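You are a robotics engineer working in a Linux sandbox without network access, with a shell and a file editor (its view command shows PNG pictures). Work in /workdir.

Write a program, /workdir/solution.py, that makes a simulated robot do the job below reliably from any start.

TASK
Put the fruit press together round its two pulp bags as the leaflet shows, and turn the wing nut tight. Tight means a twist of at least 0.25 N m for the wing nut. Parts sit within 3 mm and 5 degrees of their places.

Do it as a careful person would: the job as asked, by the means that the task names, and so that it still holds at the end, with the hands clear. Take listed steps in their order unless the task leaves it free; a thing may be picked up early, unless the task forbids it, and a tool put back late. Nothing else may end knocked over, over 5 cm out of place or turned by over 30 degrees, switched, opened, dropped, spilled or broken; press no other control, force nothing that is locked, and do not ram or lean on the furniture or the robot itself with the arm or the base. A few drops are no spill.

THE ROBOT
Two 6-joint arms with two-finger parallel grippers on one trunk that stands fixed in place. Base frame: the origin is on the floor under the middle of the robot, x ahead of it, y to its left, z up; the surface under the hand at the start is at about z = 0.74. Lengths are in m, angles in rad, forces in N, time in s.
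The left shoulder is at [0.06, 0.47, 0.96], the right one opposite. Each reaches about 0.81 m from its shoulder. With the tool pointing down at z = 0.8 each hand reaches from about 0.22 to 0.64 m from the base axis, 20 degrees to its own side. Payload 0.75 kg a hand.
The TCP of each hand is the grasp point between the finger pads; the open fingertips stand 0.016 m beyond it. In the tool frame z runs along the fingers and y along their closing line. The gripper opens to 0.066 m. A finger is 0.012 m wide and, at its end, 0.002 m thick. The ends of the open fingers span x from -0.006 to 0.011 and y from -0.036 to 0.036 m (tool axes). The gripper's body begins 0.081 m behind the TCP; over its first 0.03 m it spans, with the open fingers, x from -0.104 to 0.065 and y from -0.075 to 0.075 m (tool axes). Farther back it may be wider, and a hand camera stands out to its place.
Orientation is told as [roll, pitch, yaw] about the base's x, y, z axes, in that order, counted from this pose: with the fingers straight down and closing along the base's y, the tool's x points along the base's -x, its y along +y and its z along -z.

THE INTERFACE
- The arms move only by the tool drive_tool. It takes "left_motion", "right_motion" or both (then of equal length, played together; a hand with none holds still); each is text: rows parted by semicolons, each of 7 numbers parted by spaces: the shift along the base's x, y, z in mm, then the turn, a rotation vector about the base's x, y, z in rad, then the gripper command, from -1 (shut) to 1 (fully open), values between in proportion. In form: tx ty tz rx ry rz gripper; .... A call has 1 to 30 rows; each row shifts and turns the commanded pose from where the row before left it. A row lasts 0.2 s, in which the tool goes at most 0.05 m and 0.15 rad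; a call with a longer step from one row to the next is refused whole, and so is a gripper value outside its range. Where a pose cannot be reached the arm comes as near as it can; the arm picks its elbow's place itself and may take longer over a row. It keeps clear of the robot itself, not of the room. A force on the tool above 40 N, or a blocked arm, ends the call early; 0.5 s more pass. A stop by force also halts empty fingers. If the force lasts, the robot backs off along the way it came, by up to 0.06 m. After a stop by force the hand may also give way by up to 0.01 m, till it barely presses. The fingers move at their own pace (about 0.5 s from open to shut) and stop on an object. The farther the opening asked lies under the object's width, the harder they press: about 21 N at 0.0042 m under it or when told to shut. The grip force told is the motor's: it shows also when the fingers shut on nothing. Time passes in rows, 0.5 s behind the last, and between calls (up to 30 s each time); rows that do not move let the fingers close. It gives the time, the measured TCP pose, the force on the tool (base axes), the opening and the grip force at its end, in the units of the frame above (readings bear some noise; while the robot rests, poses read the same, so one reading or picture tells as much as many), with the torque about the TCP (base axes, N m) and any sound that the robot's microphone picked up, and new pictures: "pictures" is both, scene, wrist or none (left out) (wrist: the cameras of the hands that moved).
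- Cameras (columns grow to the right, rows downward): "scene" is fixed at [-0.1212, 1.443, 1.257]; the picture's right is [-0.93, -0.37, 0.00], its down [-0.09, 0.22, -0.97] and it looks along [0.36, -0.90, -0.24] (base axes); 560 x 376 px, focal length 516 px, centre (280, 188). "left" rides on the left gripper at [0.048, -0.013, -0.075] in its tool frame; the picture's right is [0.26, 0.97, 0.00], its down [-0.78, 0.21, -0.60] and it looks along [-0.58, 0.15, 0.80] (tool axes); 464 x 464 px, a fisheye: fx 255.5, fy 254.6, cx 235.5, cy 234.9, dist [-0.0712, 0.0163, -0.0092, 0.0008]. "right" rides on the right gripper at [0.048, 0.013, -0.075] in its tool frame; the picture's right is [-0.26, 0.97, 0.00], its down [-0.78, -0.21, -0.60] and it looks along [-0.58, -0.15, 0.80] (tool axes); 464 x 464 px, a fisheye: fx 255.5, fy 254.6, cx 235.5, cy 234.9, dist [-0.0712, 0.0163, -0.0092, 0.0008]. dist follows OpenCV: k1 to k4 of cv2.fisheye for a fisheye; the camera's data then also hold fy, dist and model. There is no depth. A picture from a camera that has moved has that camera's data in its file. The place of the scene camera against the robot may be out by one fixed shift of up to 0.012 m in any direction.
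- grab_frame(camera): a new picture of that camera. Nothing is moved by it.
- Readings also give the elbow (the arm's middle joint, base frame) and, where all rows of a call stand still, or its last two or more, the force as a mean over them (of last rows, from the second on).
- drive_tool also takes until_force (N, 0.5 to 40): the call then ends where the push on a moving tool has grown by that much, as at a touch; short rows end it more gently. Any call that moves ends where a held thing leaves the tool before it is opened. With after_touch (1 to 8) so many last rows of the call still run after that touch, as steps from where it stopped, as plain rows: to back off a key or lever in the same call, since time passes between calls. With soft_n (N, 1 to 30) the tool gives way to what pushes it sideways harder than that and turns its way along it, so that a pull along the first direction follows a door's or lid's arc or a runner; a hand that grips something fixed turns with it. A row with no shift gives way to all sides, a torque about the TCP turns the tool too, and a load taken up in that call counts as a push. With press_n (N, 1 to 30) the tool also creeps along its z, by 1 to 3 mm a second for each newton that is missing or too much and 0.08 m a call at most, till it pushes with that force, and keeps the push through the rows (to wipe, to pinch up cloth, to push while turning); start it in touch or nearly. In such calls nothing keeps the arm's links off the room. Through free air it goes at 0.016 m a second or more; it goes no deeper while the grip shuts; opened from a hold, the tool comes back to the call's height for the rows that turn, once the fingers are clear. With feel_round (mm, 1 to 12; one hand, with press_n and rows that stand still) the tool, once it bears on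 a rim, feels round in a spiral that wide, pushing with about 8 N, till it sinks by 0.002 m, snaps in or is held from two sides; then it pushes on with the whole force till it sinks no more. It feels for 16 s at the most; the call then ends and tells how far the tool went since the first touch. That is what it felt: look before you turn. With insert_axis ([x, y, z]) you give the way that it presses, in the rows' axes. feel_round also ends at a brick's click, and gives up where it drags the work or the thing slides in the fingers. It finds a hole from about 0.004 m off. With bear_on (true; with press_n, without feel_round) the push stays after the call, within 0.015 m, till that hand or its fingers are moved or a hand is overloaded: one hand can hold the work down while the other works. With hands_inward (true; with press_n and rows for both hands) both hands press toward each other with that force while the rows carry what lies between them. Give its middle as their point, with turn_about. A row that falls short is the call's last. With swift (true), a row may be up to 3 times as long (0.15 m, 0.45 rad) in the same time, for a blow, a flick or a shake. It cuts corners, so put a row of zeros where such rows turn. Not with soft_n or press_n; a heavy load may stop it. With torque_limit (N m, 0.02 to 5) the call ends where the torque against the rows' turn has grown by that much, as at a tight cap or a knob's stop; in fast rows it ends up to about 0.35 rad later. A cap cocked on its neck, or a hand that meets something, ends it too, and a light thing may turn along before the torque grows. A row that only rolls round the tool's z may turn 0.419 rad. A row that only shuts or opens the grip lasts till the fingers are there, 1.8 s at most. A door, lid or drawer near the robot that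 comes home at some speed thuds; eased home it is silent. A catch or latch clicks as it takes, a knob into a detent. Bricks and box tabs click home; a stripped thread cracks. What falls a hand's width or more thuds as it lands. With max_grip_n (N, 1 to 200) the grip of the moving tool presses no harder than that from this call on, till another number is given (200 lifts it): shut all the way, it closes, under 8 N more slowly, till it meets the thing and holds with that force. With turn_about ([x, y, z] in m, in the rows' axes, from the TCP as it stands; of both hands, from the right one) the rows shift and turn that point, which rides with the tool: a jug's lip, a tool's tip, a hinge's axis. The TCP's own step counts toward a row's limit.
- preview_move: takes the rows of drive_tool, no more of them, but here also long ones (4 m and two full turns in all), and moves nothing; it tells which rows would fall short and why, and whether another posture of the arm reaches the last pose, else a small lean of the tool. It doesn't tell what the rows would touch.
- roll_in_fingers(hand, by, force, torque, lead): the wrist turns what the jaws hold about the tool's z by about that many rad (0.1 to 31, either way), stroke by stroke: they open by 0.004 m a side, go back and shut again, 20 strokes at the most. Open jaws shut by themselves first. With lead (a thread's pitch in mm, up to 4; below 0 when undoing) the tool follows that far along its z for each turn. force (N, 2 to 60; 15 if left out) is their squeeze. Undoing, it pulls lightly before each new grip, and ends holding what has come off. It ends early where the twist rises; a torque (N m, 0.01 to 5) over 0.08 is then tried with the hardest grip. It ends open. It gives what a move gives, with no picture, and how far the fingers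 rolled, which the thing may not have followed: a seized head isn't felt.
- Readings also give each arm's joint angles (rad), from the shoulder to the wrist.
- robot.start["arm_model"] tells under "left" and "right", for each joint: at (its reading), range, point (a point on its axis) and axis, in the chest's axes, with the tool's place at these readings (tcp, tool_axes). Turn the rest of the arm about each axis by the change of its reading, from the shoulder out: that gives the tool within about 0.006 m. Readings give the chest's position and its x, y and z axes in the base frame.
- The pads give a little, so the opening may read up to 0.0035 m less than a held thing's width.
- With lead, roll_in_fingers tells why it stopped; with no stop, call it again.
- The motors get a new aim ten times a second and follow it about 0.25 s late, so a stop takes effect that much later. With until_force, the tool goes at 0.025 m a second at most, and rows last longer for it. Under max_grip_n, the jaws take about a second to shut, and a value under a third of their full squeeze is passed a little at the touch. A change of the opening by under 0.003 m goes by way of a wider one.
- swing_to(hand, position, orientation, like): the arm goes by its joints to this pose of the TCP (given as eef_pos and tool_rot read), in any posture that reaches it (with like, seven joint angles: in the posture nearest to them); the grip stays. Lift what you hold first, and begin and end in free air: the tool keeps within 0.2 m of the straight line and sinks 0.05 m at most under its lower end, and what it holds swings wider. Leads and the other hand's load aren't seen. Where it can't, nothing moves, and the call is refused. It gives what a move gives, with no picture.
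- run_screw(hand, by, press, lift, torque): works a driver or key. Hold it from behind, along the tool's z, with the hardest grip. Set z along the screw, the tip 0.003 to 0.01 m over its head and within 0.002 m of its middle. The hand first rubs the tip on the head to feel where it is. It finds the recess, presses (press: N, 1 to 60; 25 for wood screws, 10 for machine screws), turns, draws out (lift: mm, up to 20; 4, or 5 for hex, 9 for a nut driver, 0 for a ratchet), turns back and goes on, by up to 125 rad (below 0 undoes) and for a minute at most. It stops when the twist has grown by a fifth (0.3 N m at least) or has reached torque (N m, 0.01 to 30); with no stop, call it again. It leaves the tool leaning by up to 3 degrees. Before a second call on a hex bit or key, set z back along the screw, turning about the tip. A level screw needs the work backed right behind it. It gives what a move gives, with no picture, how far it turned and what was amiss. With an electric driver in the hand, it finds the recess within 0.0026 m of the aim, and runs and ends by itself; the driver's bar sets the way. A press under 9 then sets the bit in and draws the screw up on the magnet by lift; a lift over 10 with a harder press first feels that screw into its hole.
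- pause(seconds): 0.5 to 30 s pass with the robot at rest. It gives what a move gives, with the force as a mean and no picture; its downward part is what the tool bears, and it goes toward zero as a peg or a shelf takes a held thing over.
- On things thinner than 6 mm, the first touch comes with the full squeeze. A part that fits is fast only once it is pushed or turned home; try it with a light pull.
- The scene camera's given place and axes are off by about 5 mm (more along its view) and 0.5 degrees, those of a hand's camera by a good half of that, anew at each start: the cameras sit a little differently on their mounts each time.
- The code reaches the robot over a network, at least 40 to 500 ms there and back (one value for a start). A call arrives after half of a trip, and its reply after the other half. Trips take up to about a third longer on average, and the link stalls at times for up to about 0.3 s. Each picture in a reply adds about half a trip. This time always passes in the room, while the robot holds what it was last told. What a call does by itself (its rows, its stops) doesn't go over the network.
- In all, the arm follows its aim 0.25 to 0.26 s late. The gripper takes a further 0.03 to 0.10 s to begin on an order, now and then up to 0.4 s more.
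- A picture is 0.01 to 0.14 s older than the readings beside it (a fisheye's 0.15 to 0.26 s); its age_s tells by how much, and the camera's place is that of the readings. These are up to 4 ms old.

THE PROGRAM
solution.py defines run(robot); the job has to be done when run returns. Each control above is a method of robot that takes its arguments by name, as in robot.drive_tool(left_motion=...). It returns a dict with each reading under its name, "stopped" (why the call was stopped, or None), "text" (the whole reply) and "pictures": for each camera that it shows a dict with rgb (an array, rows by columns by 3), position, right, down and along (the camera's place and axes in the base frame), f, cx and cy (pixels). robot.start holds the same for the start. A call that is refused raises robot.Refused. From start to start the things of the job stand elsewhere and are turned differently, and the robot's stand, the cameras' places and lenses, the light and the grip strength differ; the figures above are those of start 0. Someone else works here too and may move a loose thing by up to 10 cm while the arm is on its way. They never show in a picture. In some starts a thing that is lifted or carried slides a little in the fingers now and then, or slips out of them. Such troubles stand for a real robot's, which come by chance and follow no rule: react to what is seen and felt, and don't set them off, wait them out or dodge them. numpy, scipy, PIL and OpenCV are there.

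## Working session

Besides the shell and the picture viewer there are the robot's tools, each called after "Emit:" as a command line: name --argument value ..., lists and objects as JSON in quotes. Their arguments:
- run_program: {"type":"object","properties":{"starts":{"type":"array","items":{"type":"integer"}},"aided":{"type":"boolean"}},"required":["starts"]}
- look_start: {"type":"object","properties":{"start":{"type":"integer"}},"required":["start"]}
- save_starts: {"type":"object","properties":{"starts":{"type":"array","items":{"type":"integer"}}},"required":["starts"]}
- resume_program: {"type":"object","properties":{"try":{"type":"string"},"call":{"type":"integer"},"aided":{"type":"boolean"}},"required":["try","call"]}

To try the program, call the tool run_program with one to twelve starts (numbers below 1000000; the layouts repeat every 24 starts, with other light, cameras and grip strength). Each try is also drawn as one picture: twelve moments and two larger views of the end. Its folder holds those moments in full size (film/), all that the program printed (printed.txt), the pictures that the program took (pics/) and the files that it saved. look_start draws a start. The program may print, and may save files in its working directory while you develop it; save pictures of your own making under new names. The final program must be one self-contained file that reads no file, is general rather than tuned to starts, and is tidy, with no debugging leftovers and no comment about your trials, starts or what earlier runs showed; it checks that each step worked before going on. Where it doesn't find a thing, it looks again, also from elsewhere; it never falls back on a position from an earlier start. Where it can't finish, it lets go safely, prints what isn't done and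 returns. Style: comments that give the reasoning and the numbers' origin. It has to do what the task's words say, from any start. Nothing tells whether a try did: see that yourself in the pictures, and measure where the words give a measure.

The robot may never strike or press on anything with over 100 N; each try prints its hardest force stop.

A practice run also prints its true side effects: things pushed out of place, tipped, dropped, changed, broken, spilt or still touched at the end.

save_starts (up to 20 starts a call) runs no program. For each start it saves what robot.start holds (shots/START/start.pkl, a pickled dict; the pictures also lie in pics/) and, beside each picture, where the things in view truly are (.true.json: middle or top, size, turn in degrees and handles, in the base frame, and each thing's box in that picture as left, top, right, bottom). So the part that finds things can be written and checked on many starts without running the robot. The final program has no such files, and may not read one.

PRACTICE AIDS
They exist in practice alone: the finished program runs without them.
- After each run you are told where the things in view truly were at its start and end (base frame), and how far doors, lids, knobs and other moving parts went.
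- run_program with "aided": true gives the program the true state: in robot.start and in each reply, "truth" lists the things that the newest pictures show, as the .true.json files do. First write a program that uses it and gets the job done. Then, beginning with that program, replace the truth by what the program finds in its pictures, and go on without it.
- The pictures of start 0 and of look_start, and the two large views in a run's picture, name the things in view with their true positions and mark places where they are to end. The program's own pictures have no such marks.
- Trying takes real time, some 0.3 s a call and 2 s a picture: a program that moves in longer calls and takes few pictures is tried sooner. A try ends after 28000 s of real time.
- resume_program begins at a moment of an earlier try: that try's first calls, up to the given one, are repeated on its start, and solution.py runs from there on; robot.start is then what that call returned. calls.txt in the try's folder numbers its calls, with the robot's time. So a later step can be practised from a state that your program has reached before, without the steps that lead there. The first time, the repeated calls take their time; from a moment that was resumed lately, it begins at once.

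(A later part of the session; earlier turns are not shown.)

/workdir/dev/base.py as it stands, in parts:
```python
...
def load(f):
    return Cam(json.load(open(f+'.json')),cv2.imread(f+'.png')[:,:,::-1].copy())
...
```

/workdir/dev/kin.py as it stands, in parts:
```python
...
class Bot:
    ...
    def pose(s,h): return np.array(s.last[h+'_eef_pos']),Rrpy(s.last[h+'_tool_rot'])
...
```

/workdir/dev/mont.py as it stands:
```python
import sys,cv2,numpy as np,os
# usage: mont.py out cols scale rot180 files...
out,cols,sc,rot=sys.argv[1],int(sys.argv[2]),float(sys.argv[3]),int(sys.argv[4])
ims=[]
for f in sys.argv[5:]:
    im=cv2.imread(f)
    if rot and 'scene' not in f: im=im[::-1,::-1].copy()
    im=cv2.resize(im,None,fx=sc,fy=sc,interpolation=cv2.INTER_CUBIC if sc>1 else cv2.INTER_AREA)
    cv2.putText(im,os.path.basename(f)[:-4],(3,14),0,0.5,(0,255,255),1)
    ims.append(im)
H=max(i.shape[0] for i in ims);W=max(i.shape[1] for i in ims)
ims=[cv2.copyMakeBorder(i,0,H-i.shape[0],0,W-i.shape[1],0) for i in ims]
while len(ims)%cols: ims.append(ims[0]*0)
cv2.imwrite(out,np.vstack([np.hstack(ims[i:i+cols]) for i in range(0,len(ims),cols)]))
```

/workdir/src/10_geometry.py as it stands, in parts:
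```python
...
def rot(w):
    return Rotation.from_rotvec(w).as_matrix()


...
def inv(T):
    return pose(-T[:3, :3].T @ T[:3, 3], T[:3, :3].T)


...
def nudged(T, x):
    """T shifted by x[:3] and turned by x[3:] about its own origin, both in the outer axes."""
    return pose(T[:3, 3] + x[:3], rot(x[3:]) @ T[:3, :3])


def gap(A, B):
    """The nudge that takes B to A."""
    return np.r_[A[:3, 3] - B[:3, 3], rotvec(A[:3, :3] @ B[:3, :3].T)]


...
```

```bash
cd /workdir; cat dev/m_pan.py; cat dev/cal1.py; cat dev/m_parts.py | head -80; which gcc g++ cc; python -c "import mujoco" ; pip list 2>/dev/null
```

```text
exec(open('/workdir/dev/base.py').read())
def pan(p):
    s=Shape()
    s.solid([-9,-9,p['zb']],[9,9,p['zr']],ri=p['ri'],ro=0.105); s.arc(0.105,p['zr'],n=96); s.arc(p['ri'],p['zr'],n=96); s.bright(96,lambda P:unit(P*[1,1,0]))
    s.arc(p['rb'],p['zb'],n=96); s.arc(p['rf'],p['zf'],n=96); s.bright(96,lambda P:-unit(P*[1,1,0]))
    s.solid([-9,-9,p['zb']],[9,9,p['zf']],ro=p['rb'])
    s.tube(0,p['rs'],p['zf'],0.196,n=12,sil=30,top=False,bottom=False); s.arc(p['rs'],p['zf'],n=12); s.arc(p['rt'],0.2,n=24)
    for k in range(8):
        T=pose(R=rz(k*np.pi/4)); a0,a1,a2,a3,w0,w1,z=p['a0'],p['a1'],p['a2'],p['a3'],p['w0'],p['w1'],p['zs']
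        s.solid([a0,-w1,p['zf']],[a1,w1,z],T);s.solid([a2,-w1,p['zf']],[a3,w1,z],T);s.solid([a0,w0,p['zf']],[a3,w1,z],T);s.solid([a0,-w1,p['zf']],[a3,-w0,z],T)
        for a,w,b in((a0,w1,1),(a1,w0,-1),(a2,w0,1),(a3,w1,-1)): s.seg([a,-w,z],[a,w,z],T,8); s.bright(8,b*T[:3,0])
        for a,b in((a0,-1),(a3,1)): s.seg([a,-w1,p['zf']],[a,w1,p['zf']],T,8); s.bright(8,b*T[:3,0])
        for sg in(1,-1):
            s.seg([a1,sg*w0,z],[a2,sg*w0,z],T,3); s.bright(3,sg*T[:3,1]); s.seg([a1,sg*w1,z],[a3,sg*w1,z],T,3);s.bright(3,-sg*T[:3,1]); s.seg([a3,sg*w1,p['zf']],[a3,sg*w1,z],T,5)
    return s
if __name__=='__main__':
    par=dict(ri=0.102,rf=0.101,rb=0.104,rt=0.005,zb=0.038,zr=0.058,zf=0.041,rs=0.0065,a0=0.0555,a1=0.0585,a2=0.0685,a3=0.071,w0=0.0205,w1=0.023,zs=0.062)
    fs=['002_right','003_right','025_right','028_right','031_right','060_left','061_left','005_right']
    cams=[load('/workdir/runs/005_start2/pics/'+f) for f in fs]
    W=pose([0.45,0.02,0.74])
    Ts=[coarse(pan(par),c,inv(c.T)@W) for c in cams]
    par,Ts=bundle(pan,par,list(par),cams,Ts,sig=(6,4,3,2,2,2,1.5,1.5,1,1,0.8,.8,.8,.8))
    for c,T in zip(cams,Ts): g=gap(W@inv(T),c.T); print(np.round(g[:3]*1000,1),np.round(g[3:]/DEG,1))
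    pickle.dump((par,Ts),open('/workdir/dev/pan.pkl','wb'))
    ims=[]
    for ci,ks in((3,(4,5,6)),(6,(1,2,3))):
      for k in ks:
        X,Y=np.meshgrid(np.arange(0.048,0.078,0.0001),np.arange(-0.03,0.03,0.0001)); P=np.stack([X,Y,0*X+par['zs']],-1)@rz(k*np.pi/4).T
        u=cams[ci].px(apply(Ts[ci],P)).astype(np.float32); im=cv2.remap(cams[ci].rgb,u[...,0],u[...,1],cv2.INTER_CUBIC); im=np.clip(im*1.8,0,255).astype(np.uint8)
        for x in(55,60,65,70): im[::4,(x-48)*10]=(0,255,255)
        for y in(-25,-20,20,25): im[(y+30)*10,::4]=(0,255,255)
        ims.append(im)
    sheet(ims,'/workdir/v/a.png',1900)
__name__='x'
exec(open('/workdir/dev/m_pan.py').read())
sys.path.insert(0,'/workdir/dev'); import kin
par=pickle.load(open('/workdir/dev/pan.pkl','rb'))[0]; par['ri']=0.1015; sh=pan(par); W=pose([0.45,0.02,0.74])
def coarse2(cam,T):
    eye=inv(T)[:3,3]; P,Dn=sh.edges(eye); ok=~sh.hides(eye,P); P,Dn=P[ok][::2],Dn[ok][::2]
    im=cv2.GaussianBlur(np.log(cam.img+20),(0,0),1.5); gx=cv2.Sobel(im,cv2.CV_32F,1,0)/8; gy=cv2.Sobel(im,cv2.CV_32F,0,1)/8; mk=fmask(cam); gx[mk]=0;gy[mk]=0
    u=cam.px(apply(T,P)); t=unit(cam.px(apply(T,P+1e-4*Dn))-u); s=np.arange(-36,37,2); S=np.stack(np.meshgrid(s,s),-1).reshape(-1,2)
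    ui=np.clip(np.round(u[None]+S[:,None]),0,463).astype(int); X,Y=gx[ui[...,1],ui[...,0]],gy[ui[...,1],ui[...,0]]
    sc=(np.minimum(norm(X*t[:,1:]-Y*t[:,:1],axis=2),0.1)-np.minimum(norm(X*t[:,:1]+Y*t[:,1:],axis=2),0.1)).mean(1)
    c=u.mean(0); a,b=cam.ray(c),cam.ray(c+S[sc.argmax()]); return pose(R=rot(np.cross(a,b)))@T
out={}
for s in map(int,sys.argv[2:]):
    L=pickle.load(open(f'/workdir/runs/007_start{s}/log.pkl','rb')); D=[]
    for i,r in enumerate(L[:-8]):
        for h,c in r.get('pictures',{}).items():
            if h=='scene' or i==0 or r[h+'_opening']<0.06: continue
            cam=Cam(c); T=coarse2(cam,inv(cam.T)@W)
            _,(T,)=bundle(lambda p:sh,par,[],[cam],[T],sig=(7,5,4,3,2,1.5,1,1,.8),verbose=False)
            eye=inv(T)[:3,3]; P,Dn=sh.edges(eye); u=cam.px(apply(T,P)); t=unit(cam.px(apply(T,P+1e-4*Dn))-u); ui=np.clip(u,0,463).astype(int)
            ok=~sh.hides(eye,P)&~fmask(cam)[ui[:,1],ui[:,0]]&(norm(u-cam.o,axis=1)<230); off,st=cands(cam,u[ok],t[ok][:,::-1]*[1,-1],3); q=(((np.abs(off)<1)*st).max(1)>0.04).mean()
            tool=pose(r[h+'_eef_pos'],kin.Rrpy(r[h+'_tool_rot']))
            D.append(dict(i=i,h=h,tool=tool,read=cam.T,true=W@inv(T),q=kin.ik(h,tool[:3,3],tool[:3,:3]),qc=kin.ik(h,*r['cmd'][h]),qp=kin.ik(h,*L[i-1]['cmd'][h]) if i>1 else None,good=q,n=ok.sum()))
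    out[s]=D
pickle.dump(out,open(sys.argv[1],'wb'))
exec(open('/workdir/dev/base.py').read())
def screen(p):
    s=Shape(); s.tube(0,0.0525,0,p['t'],sil=0,n=64); s.tube(p['ri'],p['ro'],p['t'],p['h'],n=24,sil=6); return s
def plate(p):
    s=Shape(); s.tube(0,0.0545,0,p['t'],sil=3,n=64); s.tube(p['ri'],p['ro'],p['t'],p['h'],n=32,sil=8); return s
def washer(p):
    s=Shape(); s.tube(p['ri'],0.021,0,p['h'],sil=2,n=40); return s
def nut(p):
    s=Shape(); s.tube(p['ri'],0.016,0,p['h'],sil=5,n=32); return s
def hoop(p):
    s=Shape(); tn=np.tan(np.pi/8); A=0.073
    for k in range(8):
        T=pose(R=rz(k*np.pi/4)); s.solid([p['a1'],-A*tn,0],[A,A*tn,p['h']],T); s.solid([p['a0'],-A*tn,p['h']-p['t']],[A,A*tn,p['h']],T)
        for a,z in((A,0),(A,p['h']),(p['a0'],p['h']),(p['a1'],0)): s.seg([a,-a*tn,z],[a,a*tn,z],T,10)
        s.seg([A,A*tn,0],[A,A*tn,p['h']],T,4)
    for k in (0,1): s.box([p['l0'],-p['lw'],p['h']],[p['l1'],p['lw'],p['lh']],pose(R=rz(k*np.pi)),n=(2,6,5))
    return s
def bag(p):
    s=Shape(); g=p['g']; s.solid([-9,g,0],[9,9,p['h']],ri=p['ri'],ro=p['ro']); s.cyl.append((np.eye(4),p['ro'],0,p['h'],16))
    for z in(0,p['h']):
        for r,n in((p['ro'],32),(p['ri'],8)): a=np.arcsin(g/r); s.arc(r,z,a0=a,a1=np.pi-a,n=n)
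        for k in(1,-1): s.seg([k*p['ri'],g,z],[k*p['ro'],g,z],n=8)
    for k in(1,-1): s.seg([k*p['ro'],g,0],[k*p['ro'],g,p['h']],n=12)
    return s
d='/workdir/runs/005_start2/pics/'
J=dict(screen=(screen,dict(t=.002,ri=.008,ro=.011,h=.022),['002_right','003_right','005_right'],pose([.277,-.183,.75])),
 plate=(plate,dict(t=.016,ri=.0075,ro=.018,h=.05),['010_right','011_right','012_right'],pose([.337,-.412,.749],rx(10*DEG))),
 washer=(washer,dict(ri=.008,h=.006),['045_left','046_left','043_left','040_left'],pose([.393,.544,.74])),
 nut=(nut,dict(ri=.0075,h=.024),['040_left','042_left','043_left','051_left'],pose([.455,.484,.74],rz(-8*DEG))),
 hoop=(hoop,dict(a0=.061,a1=.07,h=.022,t=.003,l0=.064,l1=.07,lw=.013,lh=.041),['016_right','017_right','020_right','021_right','025_right','028_right'],pose([.48,-.225,.75],rz(-90*DEG))),
 bag=(bag,dict(g=.003,ri=.0135,ro=.052,h=.08),['055_left','056_left'],pose([.365+.0265*np.sin(84*DEG),.196-.0265*np.cos(84*DEG),.75],rz(84*DEG))))
if __name__=='__main__':
  ims=[];out={}
  for k in sys.argv[1:]:
    f,par,fs,W=J[k]; cams=[load(d+x) for x in fs]
    Ts=[coarse(f(par),c,inv(c.T)@W,36) for c in cams]; print(k)
    par,Ts=bundle(f,par,[q for q in par if not (k=='bag' and q=='h')],cams,Ts,sig=(5,4,3,2,2,2,1.5,1.5,1,1,0.8,.8),prior=(0.01,0.04))
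    pickle.dump((par,Ts),open(f'/workdir/dev/{k}.pkl','wb'))
    ims+=[overlay(c,[(f(par),T)],S=2.2 if k not in('washer','nut') else 3) for c,T in zip(cams,Ts)][:3]
  sheet(ims,'/workdir/v/a.png')which: no gcc in (/usr/local/sbin:/usr/local/bin:/usr/sbin:/usr/bin:/sbin:/bin)
which: no g++ in (/usr/local/sbin:/usr/local/bin:/usr/sbin:/usr/bin:/sbin:/bin)
which: no cc in (/usr/local/sbin:/usr/local/bin:/usr/sbin:/usr/bin:/sbin:/bin)
```

View /workdir/start0/pics/000_scene.png

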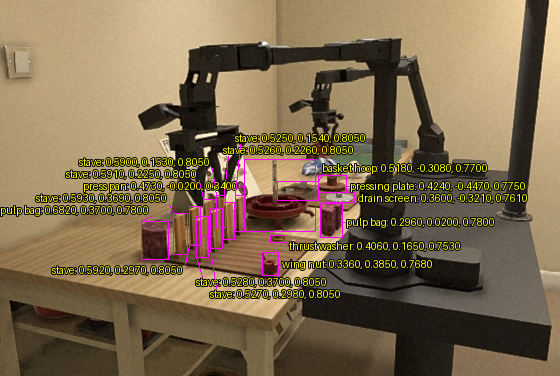

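```bash
cd /workdir; python dev/mont.py v/a.png 4 1 1 runs/005_start2/pics/{002_right,005_right,010_right,017_right,028_right,040_left,055_left,060_left}.png; cat > dev/cal2.py <<'E'
exec(open('/workdir/dev/base.py').read())
sys.path.insert(0,'/workdir/dev'); import kin
A={**pickle.load(open('/workdir/dev/calA.pkl','rb')),**pickle.load(open('/workdir/dev/calB.pkl','rb'))}
for s,D in A.items():
  for h in ('right','left'):
    d=[x for x in D if x['h']==h]
    print(s,h,len(d),np.round([x['good'] for x in d],1))
    print(np.round(gap(inv(d[0]['tool'])@d[0]['read'],inv(d[5]['tool'])@d[5]['read'])*1000,2),np.round((inv(d[0]['tool'])@d[0]['read'])[:3,3]*1000,1))
E
python dev/cal2.py
```

```text
2 right 39 [0.9 0.9 0.9 0.9 0.9 0.8 0.9 0.8 0.9 0.9 0.9 0.9 0.9 0.9 0.9 0.9 0.9 0.9 0.8 0.9 0.9 0.9 0.9 0.9 0.9 0.9 0.9 0.9 0.9 0.9 0.9 0.9 0.9 0.9 0.9 0.8 0.9 0.9 0.2]
[ 0.62 -0.94 -0.01  1.9   0.5  -0.38] [ 48.3  12.2 -75.6]
2 left 39 [0.9 0.9 0.9 0.9 0.9 0.8 0.9 0.8 0.9 0.9 0.9 0.8 0.9 0.9 0.8 0.9 0.8 0.8 0.9 0.9 0.9 0.8 0.8 0.8 0.8 0.8 0.7 0.9 0.9 0.8 0.8 0.8 0.8 0.9 0.9 0.8 0.8 0.8 0.3]
[-0.29  1.09  0.3   0.97 -0.68  2.45] [ 49.1 -12.2 -74.2]
26 right 39 [0.8 0.8 0.8 0.8 0.8 0.8 0.8 0.9 0.8 0.9 0.8 0.8 0.9 0.9 0.8 0.8 0.8 0.9 0.9 0.8 0.9 0.8 0.8 0.8 0.8 0.8 0.8 0.8 0.8 0.9 0.8 0.8 0.8 0.8 0.8 0.8 0.8 0.8 0.6]
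[-0.75  0.46 -0.44  2.08  5.05 -1.84] [ 47.8  12.7 -75.4]
26 left 39 [0.8 0.8 0.8 0.8 0.8 0.8 0.8 0.8 0.8 0.8 0.8 0.8 0.8 0.8 0.8 0.8 0.8 0.8 0.7 0.8 0.8 0.8 0.8 0.8 0.8 0.8 0.8 0.7 0.8 0.8 0.8 0.8 0.8 0.8 0.8 0.8 0.8 0.8 0.6]
[ 0.04  0.41  0.23 -0.98 -1.49 -0.04] [ 47.8 -12.4 -74.1]
50 right 39 [0.7 0.8 0.7 0.7 0.7 0.7 0.8 0.8 0.8 0.8 0.8 0.8 0.8 0.8 0.8 0.8 0.8 0.8 0.8 0.8 0.8 0.8 0.8 0.8 0.8 0.8 0.8 0.8 0.8 0.8 0.8 0.8 0.8 0.8 0.8 0.8 0.8 0.8 0.4]
[-0.78 -0.78  0.03  1.34 -2.62 -0.1 ] [ 47.6  12.6 -75.4]
50 left 39 [0.8 0.8 0.8 0.8 0.8 0.8 0.8 0.8 0.8 0.9 0.8 0.8 0.9 0.8 0.8 0.8 0.8 0.8 0.8 0.9 0.8 0.8 0.9 0.9 0.9 0.9 0.9 0.8 0.8 0.8 0.8 0.8 0.8 0.8 0.8 0.9 0.8 0.8 0.3]
[ 0.53 -0.32  0.02  1.66  0.98 -0.01] [ 47.8 -12.5 -73.9]
74 right 39 [0.9 0.9 0.9 0.9 0.9 0.8 0.8 0.8 0.9 0.9 0.9 0.9 0.9 0.9 0.9 0.9 0.9 0.8 0.9 0.9 0.8 0.9 0.9 0.9 0.9 0.9 0.9 0.9 0.9 0.9 0.9 0.9 0.9 0.8 0.9 0.8 0.9 0.8 0.2]
[ 0.04  0.27 -0.24  0.54  1.9  -0.84] [ 47.5  13.  -75. ]
74 left 39 [0.8 0.8 0.8 0.8 0.8 0.8 0.9 0.8 0.7 0.8 0.8 0.8 0.8 0.8 0.8 0.8 0.8 0.8 0.8 0.9 0.8 0.8 0.8 0.8 0.8 0.8 0.8 0.8 0.8 0.8 0.8 0.8 0.8 0.8 0.7 0.8 0.8 0.8 0.3]
[-0.05 -0.08  0.18  0.15  0.49  0.47] [ 47.9 -12.3 -73.8]
98 right 39 [0.8 0.8 0.8 0.8 0.8 0.8 0.8 0.8 0.8 0.9 0.8 0.8 0.9 0.9 0.9 0.8 0.8 0.9 0.8 0.8 0.8 0.8 0.8 0.9 0.9 0.9 0.9 0.8 0.8 0.8 0.8 0.8 0.8 0.8 0.8 0.8 0.7 0.8 0.2]
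[-1.06 -0.3   0.02 -0.62  0.38 -0.81] [ 47.6  13.  -75.2]
98 left 39 [0.8 0.8 0.8 0.8 0.8 0.8 0.8 0.8 0.8 0.8 0.7 0.8 0.8 0.8 0.8 0.8 0.8 0.8 0.8 0.8 0.8 0.8 0.7 0.7 0.8 0.8 0.7 0.8 0.8 0.7 0.8 0.8 0.8 0.8 0.8 0.8 0.8 0.8 0.7]
[-0.2   0.41 -0.25  0.27  0.26 -0.48] [ 48.7 -12.2 -74.5]
```

View /workdir/v/a.png

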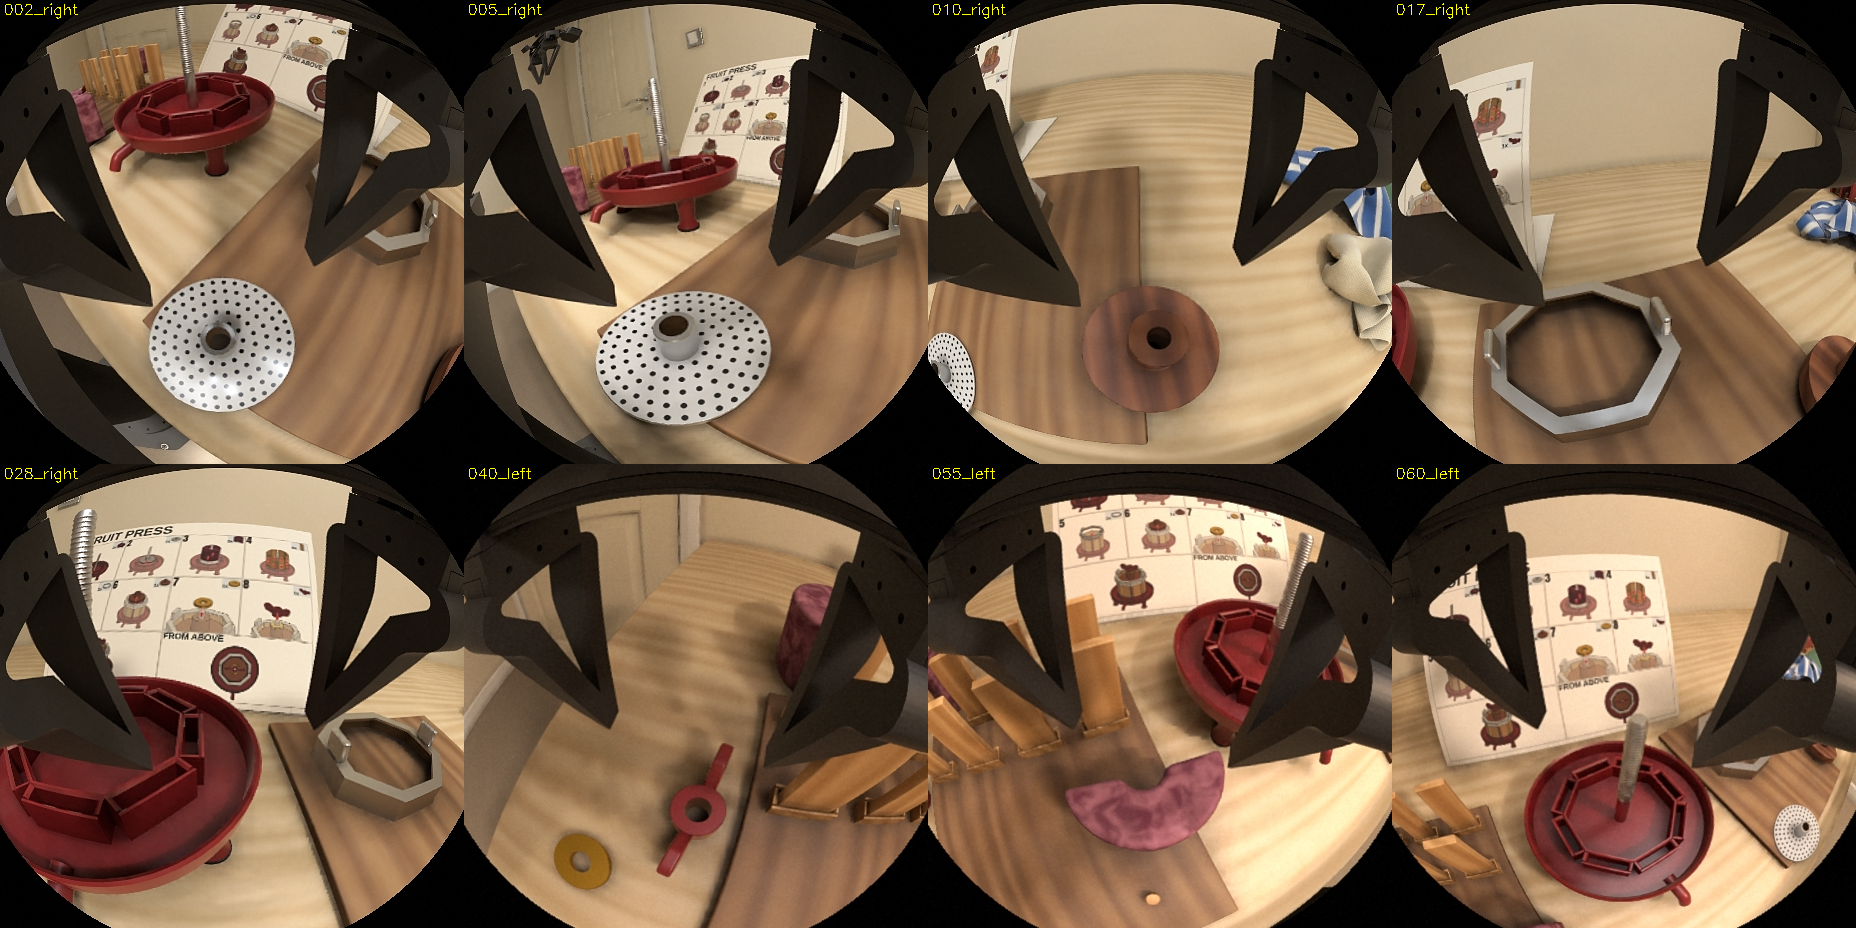

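```bash
cd /workdir; cat > dev/cal2.py <<'E'
exec(open('/workdir/dev/base.py').read())
sys.path.insert(0,'/workdir/dev'); import kin
A={**pickle.load(open('/workdir/dev/calA.pkl','rb')),**pickle.load(open('/workdir/dev/calB.pkl','rb'))}
W=pose([0.45,0.02,0.74])
def tau(h,q):
    p,R,P,Ax=kin.fk(h,q,True); e=P[2]; w=P[3]
    # masses: upper arm, forearm, hand
    ms=[(0.8,(P[1]+e)/2+0.3*(e-P[1])/2,1),(0.75,(e+w)/2,2),(0.9,p+R@[-0.01,0,-0.11],5)]
    t=np.zeros(6)
    for m,c,last in ms:
        for j in range(last+1): t[j]+=Ax[j]@np.cross(c-P[j],[0,0,-9.81*m])
    return t
def fit(d,terms,verbose=True):
    h=d[0]['h']; M=np.mean([inv(x['tool'])@x['read'] for x in d],0); M[:3,:3]=Rotation.from_matrix(M[:3,:3]).as_matrix()
    Q=np.array([x['q'] for x in d]); TA=np.array([tau(h,q) for q in Q])
    SG=np.array([np.sign(x['qc']-x['qp']) if x['qp'] is not None else np.zeros(6) for x in d])
    F={'off':np.ones_like(Q),'tau':TA,'sgn':np.tanh(TA/0.05),'dir':SG,'q':Q-[0,0,1.57,0,0,0],'sin':np.sin(Q),'cos':np.cos(Q),'s2':np.sin(2*Q),'c2':np.cos(2*Q)}
    names=[t for t in terms if t in F]
    def model(x):
        dq=sum(F[t]*x[12+6*i:18+6*i] for i,t in enumerate(names))
        return [pose(x[6:9],rot(x[9:12]))@pose(*kin.fk(h,q+e))@nudged(M,x[:6]) for q,e in zip(Q,dq)]
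    pr=np.r_[[0.003]*3,[0.01]*3,[0.005 if 'base' in terms else 1e-6]*6,[0.03]*6*len(names)]
    def res(x):
        r=[]
        for T,y in zip(model(x),d):
            g=gap(inv(T)@pose([.45,.02,.82]),inv(y['true'])@pose([.45,.02,.82])); r.append(g/[.0003,.0003,.0005,.004,.004,.003])
        return np.r_[np.ravel(r),x/pr]
    s=least_squares(res,np.zeros(len(pr)),loss='soft_l1',f_scale=2); r=res(s.x)[:6*len(d)].reshape(-1,6)*[.3,.3,.5,4,4,3]
    if verbose:
        print(h[0],'rms',np.round(1.48*np.median(np.abs(r),0),2),'mount',np.round(s.x[:6]*1000,1),*(['base',np.round(s.x[6:12]*1000,1)] if 'base' in terms else []))
        print('     ',*[t+str(np.round(s.x[12+6*i:18+6*i]*1000,0)) for i,t in enumerate(names)])
    return s.x,r
if __name__=='__main__':
 for terms in sys.argv[1:]:
  print('==',terms)
  for s,D in list(A.items()):
    for h in ('right','left'):
      fit([x for x in D if x['h']==h][:-1],terms.split(','))
E
time python dev/cal2.py off off,tau
```

```text
== off
r rms [ 2.69  1.62  1.3  13.62  6.1   6.03] mount [-2.8  2.2 -1.4  0.2 -3.1 -5.2]
      off[  3. -29.  45.  39.  -7. -38.]
l rms [ 1.3   2.55  2.47  7.45 10.6   8.97] mount [ 3.6 -4.8 -0.7 -2.7 -9.7 -3.6]
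      off[-32. -39.  48.   7. -38. -73.]
r rms [ 2.37  2.21  1.02 15.41 14.63 13.56] mount [  5.3   3.9  -5.6  10.5 -18.3  -5.1]
      off[  5.  -6.  17.  37.  10. -41.]
l rms [ 4.99  1.96  3.52 13.36  5.94  7.53] mount [-0.6 -3.2 -1.8 -4.3 -2.3 -3.5]
      off[-34. -41.  66.  12. -58. -70.]
r rms [ 0.98  1.81  0.54 16.67 13.91 19.18] mount [  3.    3.7  -5.3   7.2 -10.7  -5.1]
      off[  3.  -6.  18.  44.   8. -40.]
l rms [ 1.72  2.64  1.   12.03 10.73 17.16] mount [  3.6   0.1  -9.4  -0.9 -10.7  -5.5]
      off[-28. -15.  34.   3. -36. -64.]
r rms [ 1.97  2.01  0.79 14.57  5.16  5.28] mount [  4.6   1.  -12.6   5.3 -10.8  -4.1]
      off[  6. -11.  23.  38.   6. -44.]
l rms [ 1.24  4.56  1.52 16.14 12.61 19.26] mount [  3.    2.5 -10.4  -0.9 -20.4  -7.2]
      off[-35.   1.  23.  11. -35. -74.]
r rms [ 1.16  1.88  0.76 10.1   6.49  5.28] mount [  8.1   3.6 -10.7   3.  -15.4  -5. ]
      off[  4. -22.  37.  41.  -3. -43.]
l rms [ 1.89  1.36  1.08 17.38  8.3  14.3 ] mount [  6.    2.2 -10.    3.7  -9.7  -6.8]
      off[-27. -18.  43.  -0. -45. -61.]
== off,tau
r rms [ 1.39  0.9   1.02 11.6   7.98  4.72] mount [-3.3  1.   2.9 -1.6 -2.3 -4.6]
      off[  5. -78.  90.  36.  -9. -38.] tau[  0.   4.  -8.  29.  -2. -21.]
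l rms [0.7  0.81 0.99 6.81 5.74 3.8 ] mount [ 0.3 -4.3  3.4 -3.7 -6.7 -3.3]
      off[-32. -99. 177.   6. -49. -72.] tau[  0.   5. -27.  43.  17.  29.]
r rms [0.99 0.69 0.73 9.99 6.77 4.84] mount [  2.4   2.5   3.6   5.2 -10.4  -4.7]
      off[  4. -69.  74.  38.   2. -39.] tau[ -0.   4.  -7.  33.   2. 112.]
l rms [ 1.76  0.78  0.98 14.37  9.06  6.62] mount [-2.2 -2.7  3.7 -0.2 -5.3 -3.4]
      off[-30. -96. 136.   7. -55. -66.] tau[ -0.   5. -13.  38. -18. -61.]
r rms [ 0.86  0.7   0.82 11.29  7.18  8.31] mount [  1.9   2.3   2.1   1.9 -10.9  -4.3]
      off[  6. -65.  57.  36.   2. -34.] tau[ -0.   4.  -3.  29. -12.  57.]
l rms [1.16 1.04 1.04 4.83 6.85 7.63] mount [ 1.8 -0.3  0.4 -5.1 -8.1 -5.2]
      off[-30. -77. 193.   7. -44. -67.] tau[ -0.   3. -34.  34.  22. -17.]
r rms [0.76 0.71 0.68 8.17 4.94 3.78] mount [ 2.2  0.4 -4.7  4.2 -4.3 -3.7]
      off[ 10. -68.  48.  31.   2. -40.] tau[ 0.  4. -0. 34. -5.  9.]
l rms [ 1.24  1.75  0.92  9.12 12.6   6.38] mount [ -0.1   0.5  -0.7  -7.6 -12.3  -5.6]
      off[-35. -71.  62.  12. -46. -72.] tau[  0.   5.  -2.  38.  11. -24.]
r rms [ 0.93  0.63  1.14 11.33  4.91  5.47] mount [  6.8   4.2  -6.7   3.8 -12.3  -5.1]
      off[  6. -63.  67.  35.  -4. -40.] tau[-0.  4. -4. 19. -5. 15.]
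l rms [1.29 1.06 1.2  8.38 5.32 6.28] mount [ 4.5  0.6 -1.4  0.  -8.7 -6.1]
      off[-33. -76.  97.  10. -46. -67.] tau[-0.  4. -9. 35. -5. 45.]
real	0m22.219s
user	0m22.407s
sys	0m0.012s
```

```bash
cd /workdir; time python dev/cal2.py off,tau,sgn off,tau,sgn,dir 2>&1 | cut -c1-220
```

```text
== off,tau,sgn
r rms [ 1.44  0.69  0.89 12.26  7.61  5.17] mount [-3.3  0.9  3.1 -1.7 -1.8 -4.6]
      off[  5. -39.  47.  36. -33. -38.] tau[-0.  4. -9. 16. -2.  7.] sgn[ -0. -39.  47.   3.  25.  -2.]
l rms [0.66 0.37 1.01 6.94 5.01 4.29] mount [ 0.1 -4.1  3.8 -4.3 -7.3 -3.4]
      off[-32. -50.  83.   6. -47. -72.] tau[  0.   5. -24.  30.  26.   2.] sgn[  0. -50.  83.   3.  -3.   2.]
r rms [ 0.87  0.58  0.68 10.19  8.15  5.02] mount [  2.5   2.6   3.3   5.2 -10.4  -4.7]
      off[  4. -34.  39.  39.   1. -39.] tau[ 0.  4. -8. 28.  1.  6.] sgn[ -0. -34.  39.   1.   1.  10.]
l rms [ 1.59  0.67  1.05 14.22  8.89  6.84] mount [-2.2 -3.   3.2 -0.4 -4.5 -3.2]
      off[-31. -48.  65.   8. -53. -66.] tau[  0.   5. -12.  35. -17.  -3.] sgn[ -0. -48.  65.  -0.  -5.  -8.]
r rms [0.71 0.48 0.71 9.73 6.96 7.08] mount [  1.9   2.4   2.6   2.3 -10.6  -4.3]
      off[  6. -33.  23.  37.  42. -34.] tau[  0.   4.   0.  14. -10.  -2.] sgn[ -0. -33.  23.   4. -42.   6.]
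l rms [1.06 0.85 1.42 4.72 6.25 6.37] mount [ 1.8 -0.4  1.5 -4.3 -9.1 -5.2]
      off[-30. -42.  86.   8. -37. -67.] tau[ -0.   4. -29.  20.  28.  -1.] sgn[  0. -42.  86.   6.  -6.  -5.]
r rms [0.55 0.41 0.9  7.62 5.33 3.65] mount [ 2.8  0.5 -5.9  5.2 -5.2 -3.7]
      off[  9. -32.  18.  33.  11. -42.] tau[-0.  4.  2. 26.  2. -1.] sgn[ -0. -32.  18.   1. -12.   1.]
l rms [ 1.3   1.81  1.    8.57 11.36  8.96] mount [ -0.    0.3  -0.2  -9.1 -12.9  -5.4]
      off[-35. -36.  37.  11. -47. -71.] tau[-0.  5. -5. 25. 17. -1.] sgn[ -0. -36.  37.   5.   0. -14.]
r rms [ 1.11  0.5   1.06 10.87  4.88  4.9 ] mount [  6.8   4.2  -6.4   4.3 -12.   -5.1]
      off[  6. -33.  36.  36.  11. -41.] tau[-0.  4. -5. 12. -0.  0.] sgn[  0. -33.  36.   2. -17.   2.]
l rms [1.24 1.19 1.35 7.95 5.56 6.16] mount [ 4.4  0.7 -1.4 -0.5 -8.6 -6.1]
      off[-33. -38.  55.  10. -47. -67.] tau[  0.   4. -12.  29.   3.   5.] sgn[ -0. -38.  55.   2.  -1.   5.]
== off,tau,sgn,dir
r rms [ 1.23  0.65  0.72 11.54  7.41  5.67] mount [-3.3  0.9  3.8 -1.5 -2.3 -4.6]
      off[  5. -40.  59.  37. -29. -39.] tau[  0.   4. -15.  23.   5.   5.] sgn[ -0. -40.  59.   2.  20.  -1.] dir[ 1. -1. -1.  1.  1. -1.]
l rms [0.75 0.51 0.93 6.89 5.45 3.97] mount [ 0.2 -4.   4.6 -4.4 -6.8 -3.4]
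      off[-32. -51.  79.   6. -46. -71.] tau[  0.   5. -22.  29.  28.   1.] sgn[  0. -51.  79.   3.  -3.   3.] dir[ 2. -0. -0.  0.  0.  1.]
r rms [ 0.99  0.66  0.64 10.16  7.93  5.47] mount [  2.5   2.6   3.4   5.  -10.6  -4.7]
      off[  4. -33.  46.  38.  -1. -39.] tau[  0.   3. -11.  29.   2.   6.] sgn[ -0. -33.  46.   1.   3.   9.] dir[ 1. -1. -1.  1. -0.  0.]
l rms [ 1.39  0.63  1.21 13.59  8.43  6.13] mount [-2.3 -2.7  3.8 -1.  -4.8 -3.4]
      off[-31. -49.  66.   8. -53. -66.] tau[  0.   5. -13.  27. -12.  -3.] sgn[ -0. -49.  66.   1.  -3. -10.] dir[ 1. -0. -1. -0.  1.  3.]
r rms [ 0.78  0.52  0.9  10.03  6.86  7.47] mount [  2.    2.4   2.3   2.  -10.8  -4.3]
      off[  6. -33.  22.  37.  41. -34.] tau[ -0.   4.   1.  14. -11.  -3.] sgn[  0. -33.  22.   4. -41.   5.] dir[-0. -1. -1.  1. -0.  2.]
l rms [0.81 0.76 1.3  4.53 5.3  6.18] mount [ 1.8 -0.5  2.  -4.7 -8.9 -5.1]
      off[-30. -43.  84.   7. -38. -68.] tau[  0.   4. -28.  21.  29.  -1.] sgn[ -0. -43.  84.   5.  -4.  -4.] dir[ 1.  0. -0. -2.  1. -0.]
r rms [0.56 0.43 0.77 7.71 4.94 3.27] mount [ 2.7  0.4 -5.6  5.2 -5.1 -3.7]
      off[  9. -32.  20.  33.  10. -42.] tau[-0.  4.  1. 27.  4. -0.] sgn[  0. -32.  20.   1. -11.   1.] dir[ 0.  0. -0.  0.  0.  0.]
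l rms [ 1.91  1.62  0.97  8.77 11.39  8.79] mount [ -0.1   0.    0.3  -9.2 -12.6  -5.2]
      off[-34. -38.  38.  10. -46. -71.] tau[ 0.  5. -5. 23. 16. -1.] sgn[ -0. -38.  38.   5.  -1. -19.] dir[ 1. -0. -0.  1.  1.  1.]
r rms [ 0.89  0.67  1.21 11.9   5.35  4.52] mount [  6.6   4.2  -6.1   3.9 -12.1  -5.1]
      off[  6. -34.  33.  35.  10. -40.] tau[-0.  4. -4. 15.  3.  2.] sgn[ -0. -34.  33.   1. -16.   3.] dir[ 0. -1. -1.  1.  1. -1.]
l rms [1.39 0.94 1.57 8.73 6.81 5.22] mount [ 4.4  0.5 -0.8 -0.8 -8.6 -6. ]
      off[-33. -40.  44.  10. -45. -67.] tau[-0.  4. -7. 30. -1.  5.] sgn[  0. -40.  44.   2.  -2.   1.] dir[2. 1. 1. 1. 1. 2.]
real	0m37.101s
user	0m37.280s
sys	0m0.020s
```

```bash
cd /workdir; cat > dev/cal3.py <<'E'
__name__='x'
exec(open('/workdir/dev/cal2.py').read())
for s,h in((2,'right'),(26,'left')):
    d=[x for x in A[s] if x['h']==h][:-1]
    x,r=fit(d,['off','tau'])
    for y,e in zip(d,r):
        c=y['true'][:3,3]-[.45,.02,.8]; R=y['true'][:3,:3]
        az=np.arctan2(c[1],c[0]); Z=rz(az)
        print(y['i'],'az %4.0f el %3.0f d %.2f'%(az/DEG,np.arcsin(c[2]/norm(c))/DEG,norm(c)),'p',np.round(e[:3],1),'rot(rad,tan,z)',np.round(Z.T@R@e[3:],0),'q',np.round(y['q'],2))
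E
python dev/cal3.py
```

```text
r rms [ 1.39  0.9   1.02 11.6   7.98  4.72] mount [-3.3  1.   2.9 -1.6 -2.3 -4.6]
      off[  5. -78.  90.  36.  -9. -38.] tau[  0.   4.  -8.  29.  -2. -21.]
3 az -161 el  74 d 0.34 p [-2.7  0.1 -0.6] rot(rad,tan,z) [ 3. 12. -8.] q [ 1.06  0.48  0.99 -0.22  1.43 -2.84]
5 az -161 el  74 d 0.34 p [-2.3  0.  -0.6] rot(rad,tan,z) [ 4. 12. -8.] q [ 1.06  0.48  0.99 -0.22  1.44 -2.85]
7 az -163 el  74 d 0.34 p [-2.8 -0.2 -0.7] rot(rad,tan,z) [ 3. 12. -8.] q [ 1.06  0.49  0.99 -0.22  1.43 -2.85]
9 az -163 el  74 d 0.34 p [-2.1 -0.2 -0.8] rot(rad,tan,z) [ 3. 13. -8.] q [ 1.06  0.49  0.98 -0.21  1.43 -2.85]
11 az -163 el  74 d 0.34 p [-2.2  0.1 -0.6] rot(rad,tan,z) [  4.  12. -10.] q [ 1.06  0.49  0.98 -0.22  1.43 -2.85]
12 az -146 el  45 d 0.34 p [ 1.9 -0.8  1. ] rot(rad,tan,z) [ 9. -2. -4.] q [ 1.02  0.16  1.66 -0.08  0.87  0.22]
13 az -124 el  45 d 0.31 p [-1.5 -2.1  1.2] rot(rad,tan,z) [ 3. -6. -5.] q [ 0.86  0.14  1.77 -0.07  0.59 -0.25]
14 az -116 el  52 d 0.35 p [ 1.1  1.  -0.3] rot(rad,tan,z) [ 1. 13. -2.] q [ 0.77  0.36  1.26  0.15  1.41 -0.71]
15 az -128 el  58 d 0.34 p [-0.4 -2.5  0.3] rot(rad,tan,z) [-1.  4. -1.] q [0.73 0.06 1.9  0.66 0.48 1.4 ]
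16 az  -90 el  50 d 0.32 p [-0.5 -0.  -1.5] rot(rad,tan,z) [12. 14. -2.] q [ 0.59  0.56  1.03  0.33  1.37 -0.96]
17 az -163 el  54 d 0.34 p [-0.4  0.2 -0.1] rot(rad,tan,z) [10.  5. -9.] q [ 1.12  0.36  1.25 -0.32  1.12  0.7 ]
18 az -112 el  62 d 0.32 p [0.4 0.5 0.7] rot(rad,tan,z) [ 4.  7. -2.] q [0.67 0.2  1.63 0.33 0.74 1.65]
20 az -113 el  63 d 0.34 p [0.5 0.9 1.1] rot(rad,tan,z) [ 6.  5. -4.] q [0.67 0.18 1.63 0.32 0.74 1.66]
22 az -113 el  63 d 0.33 p [0.6 0.6 0.9] rot(rad,tan,z) [ 5.  5. -4.] q [0.67 0.18 1.63 0.32 0.74 1.66]
24 az -113 el  62 d 0.33 p [0.7 0.6 1.3] rot(rad,tan,z) [ 6.  7. -5.] q [0.67 0.18 1.64 0.33 0.75 1.65]
26 az -113 el  63 d 0.33 p [0.2 1.2 1.2] rot(rad,tan,z) [ 5.  4. -3.] q [0.67 0.18 1.64 0.33 0.73 1.65]
27 az -126 el  60 d 0.33 p [-0.8 -0.3 -0.6] rot(rad,tan,z) [ 2.  6. -4.] q [ 0.84  0.51  1.    0.02  1.46 -0.  ]
28 az -127 el  66 d 0.31 p [ 0.4 -1.  -1. ] rot(rad,tan,z) [-1.  9. -0.] q [0.7  0.57 1.02 0.4  1.45 0.91]
29 az  -95 el  54 d 0.34 p [-1.7  1.4 -2.2] rot(rad,tan,z) [11. 21. -0.] q [0.48 0.61 0.99 0.51 1.57 0.38]
30 az -117 el  64 d 0.32 p [ 2.5 -3.  -0.8] rot(rad,tan,z) [ 4. 17. -4.] q [ 0.84  0.81  0.44  0.08  1.85 -0.64]
31 az -130 el  57 d 0.29 p [1.2 0.  0.8] rot(rad,tan,z) [-2.  7. -1.] q [ 0.86  0.47  1.19  0.19  1.17 -0.46]
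32 az -138 el  55 d 0.34 p [-1.1 -0.8  0.7] rot(rad,tan,z) [ 6. -2. -7.] q [ 0.91  0.33  1.3  -0.12  1.28  0.49]
33 az -105 el  80 d 0.31 p [1.2 0.2 0.1] rot(rad,tan,z) [11.  3. -7.] q [ 0.95  0.65  0.77 -0.12  1.31 -2.15]
35 az -105 el  81 d 0.32 p [0.6 0.2 0.1] rot(rad,tan,z) [ 13.   4. -10.] q [ 0.95  0.65  0.74 -0.12  1.32 -2.15]
37 az -105 el  81 d 0.31 p [ 0.5  0.  -0.1] rot(rad,tan,z) [14.  6. -9.] q [ 0.95  0.66  0.74 -0.12  1.32 -2.15]
39 az -105 el  81 d 0.31 p [ 0.6 -0.   0.1] rot(rad,tan,z) [11.  5. -8.] q [ 0.95  0.66  0.75 -0.12  1.31 -2.14]
41 az -105 el  81 d 0.31 p [2.  0.6 0.1] rot(rad,tan,z) [11.  2. -9.] q [ 0.95  0.66  0.75 -0.13  1.32 -2.15]
42 az -120 el  53 d 0.29 p [0.5 1.3 2. ] rot(rad,tan,z) [-2. 11. -2.] q [ 0.76  0.37  1.38  0.41  1.04 -0.85]
43 az -105 el  46 d 0.32 p [-1.4  0.8  0.8] rot(rad,tan,z) [-1. 14. -2.] q [ 0.63  0.33  1.45  0.38  1.05 -0.85]
44 az -155 el  62 d 0.31 p [-1.1 -0.8 -0.4] rot(rad,tan,z) [ 3. 13. -1.] q [ 0.95  0.61  0.85 -0.11  1.6   0.92]
45 az -148 el  61 d 0.30 p [-0.1 -0.7 -0.9] rot(rad,tan,z) [ 4.  7. -4.] q [ 0.95  0.56  0.96 -0.02  1.35  0.14]
46 az -147 el  62 d 0.32 p [-0.3 -0.9 -0. ] rot(rad,tan,z) [-1.  8. -1.] q [0.87 0.56 0.96 0.14 1.52 0.69]
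47 az -142 el  68 d 0.31 p [-3.8 -1.2 -1.4] rot(rad,tan,z) [ 6.  7. -9.] q [ 0.92  0.75  0.57 -0.18  1.66  0.46]
48 az -170 el  53 d 0.31 p [ 0.4  0.5 -0.6] rot(rad,tan,z) [ 5.  6. -7.] q [ 1.11  0.49  1.13 -0.22  1.11  0.52]
49 az -152 el  57 d 0.33 p [-0.1 -1.9  0.9] rot(rad,tan,z) [ 8.  5. -4.] q [0.91 0.19 1.59 0.11 0.83 1.31]
50 az -163 el  50 d 0.33 p [ 1.2 -0.3  0.1] rot(rad,tan,z) [ 8.  7. -7.] q [ 1.12  0.36  1.32 -0.25  1.1   0.65]
51 az -137 el  63 d 0.29 p [-0.4  0.3 -0.6] rot(rad,tan,z) [ 8.  1. -7.] q [ 1.01  0.54  1.04 -0.2   1.25 -0.68]
52 az -156 el  41 d 0.34 p [1.9 0.4 0.5] rot(rad,tan,z) [19.  4. -8.] q [ 1.17  0.13  1.79 -0.44  0.61  0.68]
l rms [ 1.76  0.78  0.98 14.37  9.06  6.62] mount [-2.2 -2.7  3.7 -0.2 -5.3 -3.4]
      off[-30. -96. 136.   7. -55. -66.] tau[ -0.   5. -13.  38. -18. -61.]
62 az  126 el  63 d 0.34 p [-1.2  0.2  0.1] rot(rad,tan,z) [-4.  2.  7.] q [-0.76  0.38  1.14 -0.19  1.38  0.61]
64 az  126 el  63 d 0.33 p [-1.5 -0.1  0.5] rot(rad,tan,z) [-3.  0.  4.] q [-0.76  0.38  1.13 -0.19  1.38  0.62]
66 az  126 el  63 d 0.33 p [-1.3  0.2  0.6] rot(rad,tan,z) [-4.  2.  4.] q [-0.76  0.39  1.13 -0.2   1.38  0.62]
68 az  125 el  63 d 0.33 p [-1.5  0.5  0.5] rot(rad,tan,z) [-4.  3.  4.] q [-0.76  0.39  1.13 -0.19  1.38  0.62]
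70 az  126 el  63 d 0.33 p [-0.9  0.9  0.9] rot(rad,tan,z) [-5.  4.  6.] q [-0.76  0.39  1.13 -0.2   1.38  0.62]
71 az  133 el  58 d 0.32 p [-0.9 -0.1 -0. ] rot(rad,tan,z) [0. 0. 6.] q [-0.8   0.4   1.21 -0.    1.46 -0.  ]
72 az   77 el  70 d 0.27 p [-3.9 -1.8 -0.4] rot(rad,tan,z) [-16.   5.   5.] q [-0.77  0.85  0.47 -0.01  1.69  1.57]
73 az  179 el  66 d 0.28 p [-1.2 -2.5 -0.1] rot(rad,tan,z) [3. 4. 5.] q [-0.89  0.46  1.2  -0.08  1.26 -1.59]
74 az  115 el  63 d 0.32 p [ 0.2 -0.8  0.7] rot(rad,tan,z) [-12.  -4.  10.] q [-0.86  0.43  1.15  0.2   1.38  1.18]
75 az  111 el  78 d 0.32 p [-0.6 -0.9  1.5] rot(rad,tan,z) [-4.  9.  4.] q [-0.69  0.35  1.28 -0.3   1.12 -2.21]
76 az  170 el  61 d 0.29 p [-1.4 -0.8  0.5] rot(rad,tan,z) [-1.  3.  7.] q [-0.96  0.6   0.93  0.02  1.42 -0.11]
77 az  131 el  54 d 0.33 p [-0.   0.6  0.5] rot(rad,tan,z) [-22. -11.  16.] q [-0.96  0.    1.92  0.19  0.58  1.78]
79 az  131 el  55 d 0.33 p [ 0.2  0.4 -0. ] rot(rad,tan,z) [-23. -10.  16.] q [-0.96 -0.02  1.92  0.19  0.58  1.79]
81 az  131 el  55 d 0.33 p [-0.   0.4 -0.1] rot(rad,tan,z) [-23. -11.  16.] q [-0.96 -0.02  1.92  0.19  0.58  1.79]
83 az  131 el  54 d 0.33 p [ 0.4  0.6 -0.1] rot(rad,tan,z) [-23.  -9.  16.] q [-0.96 -0.01  1.92  0.19  0.58  1.78]
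85 az  131 el  55 d 0.33 p [-0.2  0.4 -0. ] rot(rad,tan,z) [-23. -10.  17.] q [-0.96 -0.01  1.92  0.18  0.57  1.79]
86 az -179 el  74 d 0.28 p [ 0.6 -0.3  0.2] rot(rad,tan,z) [13. 12.  2.] q [-0.85  0.72  0.69 -0.01  1.74 -1.61]
87 az  124 el  59 d 0.33 p [ 0.2 -0.5  1.1] rot(rad,tan,z) [-6. -5.  6.] q [-0.7  -0.01  1.97 -0.26  0.54 -2.21]
89 az  109 el  72 d 0.33 p [-0.6  0.4  1. ] rot(rad,tan,z) [-8.  6.  2.] q [-0.82  0.59  0.78 -0.04  1.58  1.5 ]
90 az -169 el  67 d 0.26 p [2.2 0.9 0.6] rot(rad,tan,z) [ 5.  5. 12.] q [-0.96  0.76  0.68  0.26  1.65 -1.3 ]
91 az   78 el  53 d 0.31 p [ 0.3  1.6 -3.5] rot(rad,tan,z) [-22.  21.  -2.] q [-0.48  0.69  0.79 -0.54  1.58  1.32]
92 az  114 el  54 d 0.29 p [ 2.  -0.6 -1.4] rot(rad,tan,z) [-1. -3.  5.] q [-0.67  0.33  1.43 -0.18  1.02  0.43]
93 az   95 el  53 d 0.30 p [ 1.9 -0.5 -2.5] rot(rad,tan,z) [-6.  9.  5.] q [-0.56  0.45  1.23 -0.33  1.18  0.83]
95 az   94 el  54 d 0.30 p [ 2.4 -0.1 -2.6] rot(rad,tan,z) [-7.  7.  4.] q [-0.56  0.45  1.21 -0.33  1.18  0.83]
97 az   94 el  54 d 0.30 p [ 2.3 -0.1 -2.3] rot(rad,tan,z) [-7. 10.  4.] q [-0.56  0.45  1.21 -0.33  1.18  0.83]
99 az   94 el  54 d 0.30 p [ 2.8 -0.3 -3. ] rot(rad,tan,z) [-8.  7.  4.] q [-0.56  0.45  1.21 -0.33  1.18  0.84]
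101 az   94 el  54 d 0.30 p [ 2.1 -0.3 -2.9] rot(rad,tan,z) [-6.  7.  3.] q [-0.56  0.45  1.21 -0.33  1.18  0.82]
102 az  123 el  55 d 0.32 p [ 0.9 -0.5 -0.7] rot(rad,tan,z) [-2. -3.  6.] q [-0.73  0.32  1.36 -0.05  1.28  0.2 ]
103 az  121 el  70 d 0.32 p [-0.   1.4  1.7] rot(rad,tan,z) [-9.  5.  8.] q [-0.86  0.49  0.96 -0.02  1.49  1.43]
104 az -177 el  52 d 0.32 p [-1.9  2.2 -1.3] rot(rad,tan,z) [-12.   7.  11.] q [-1.16  0.43  1.21  0.45  1.28 -1.11]
105 az  114 el  67 d 0.30 p [-0.3 -0.9  0.3] rot(rad,tan,z) [-11.  -4.   7.] q [-0.82  0.44  1.13 -0.03  1.24  1.21]
106 az -141 el  78 d 0.27 p [1.9 2.1 1.9] rot(rad,tan,z) [23.  3.  8.] q [-0.93  0.89  0.38  0.16  1.84 -2.42]
107 az   98 el  62 d 0.32 p [-0.5  0.2 -1. ] rot(rad,tan,z) [-10.  11.   1.] q [-0.67  0.63  0.79 -0.17  1.68  1.06]
108 az   92 el  53 d 0.31 p [ 1.9  4.1 -1.1] rot(rad,tan,z) [-14.  22.   5.] q [-0.52  0.5   1.12 -0.5   1.47  1.4 ]
109 az  155 el  52 d 0.32 p [-1.8 -0.8  0.5] rot(rad,tan,z) [-14.  -8.   8.] q [-0.96  0.2   1.58 -0.01  0.86  0.  ]
110 az  128 el  62 d 0.29 p [ 1.1 -1.9  0.3] rot(rad,tan,z) [-27.  -7.  19.] q [-0.98  0.26  1.58  0.45  0.84  1.33]
111 az  142 el  71 d 0.27 p [ 3.9 -1.3  0.1] rot(rad,tan,z) [-3. 12.  8.] q [-0.8   0.75  0.67  0.04  1.64 -0.43]
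112 az   65 el  71 d 0.32 p [-2.3  0.2  0.8] rot(rad,tan,z) [-20.   4.   3.] q [-0.63  0.56  0.89 -0.13  1.54 -2.77]
```

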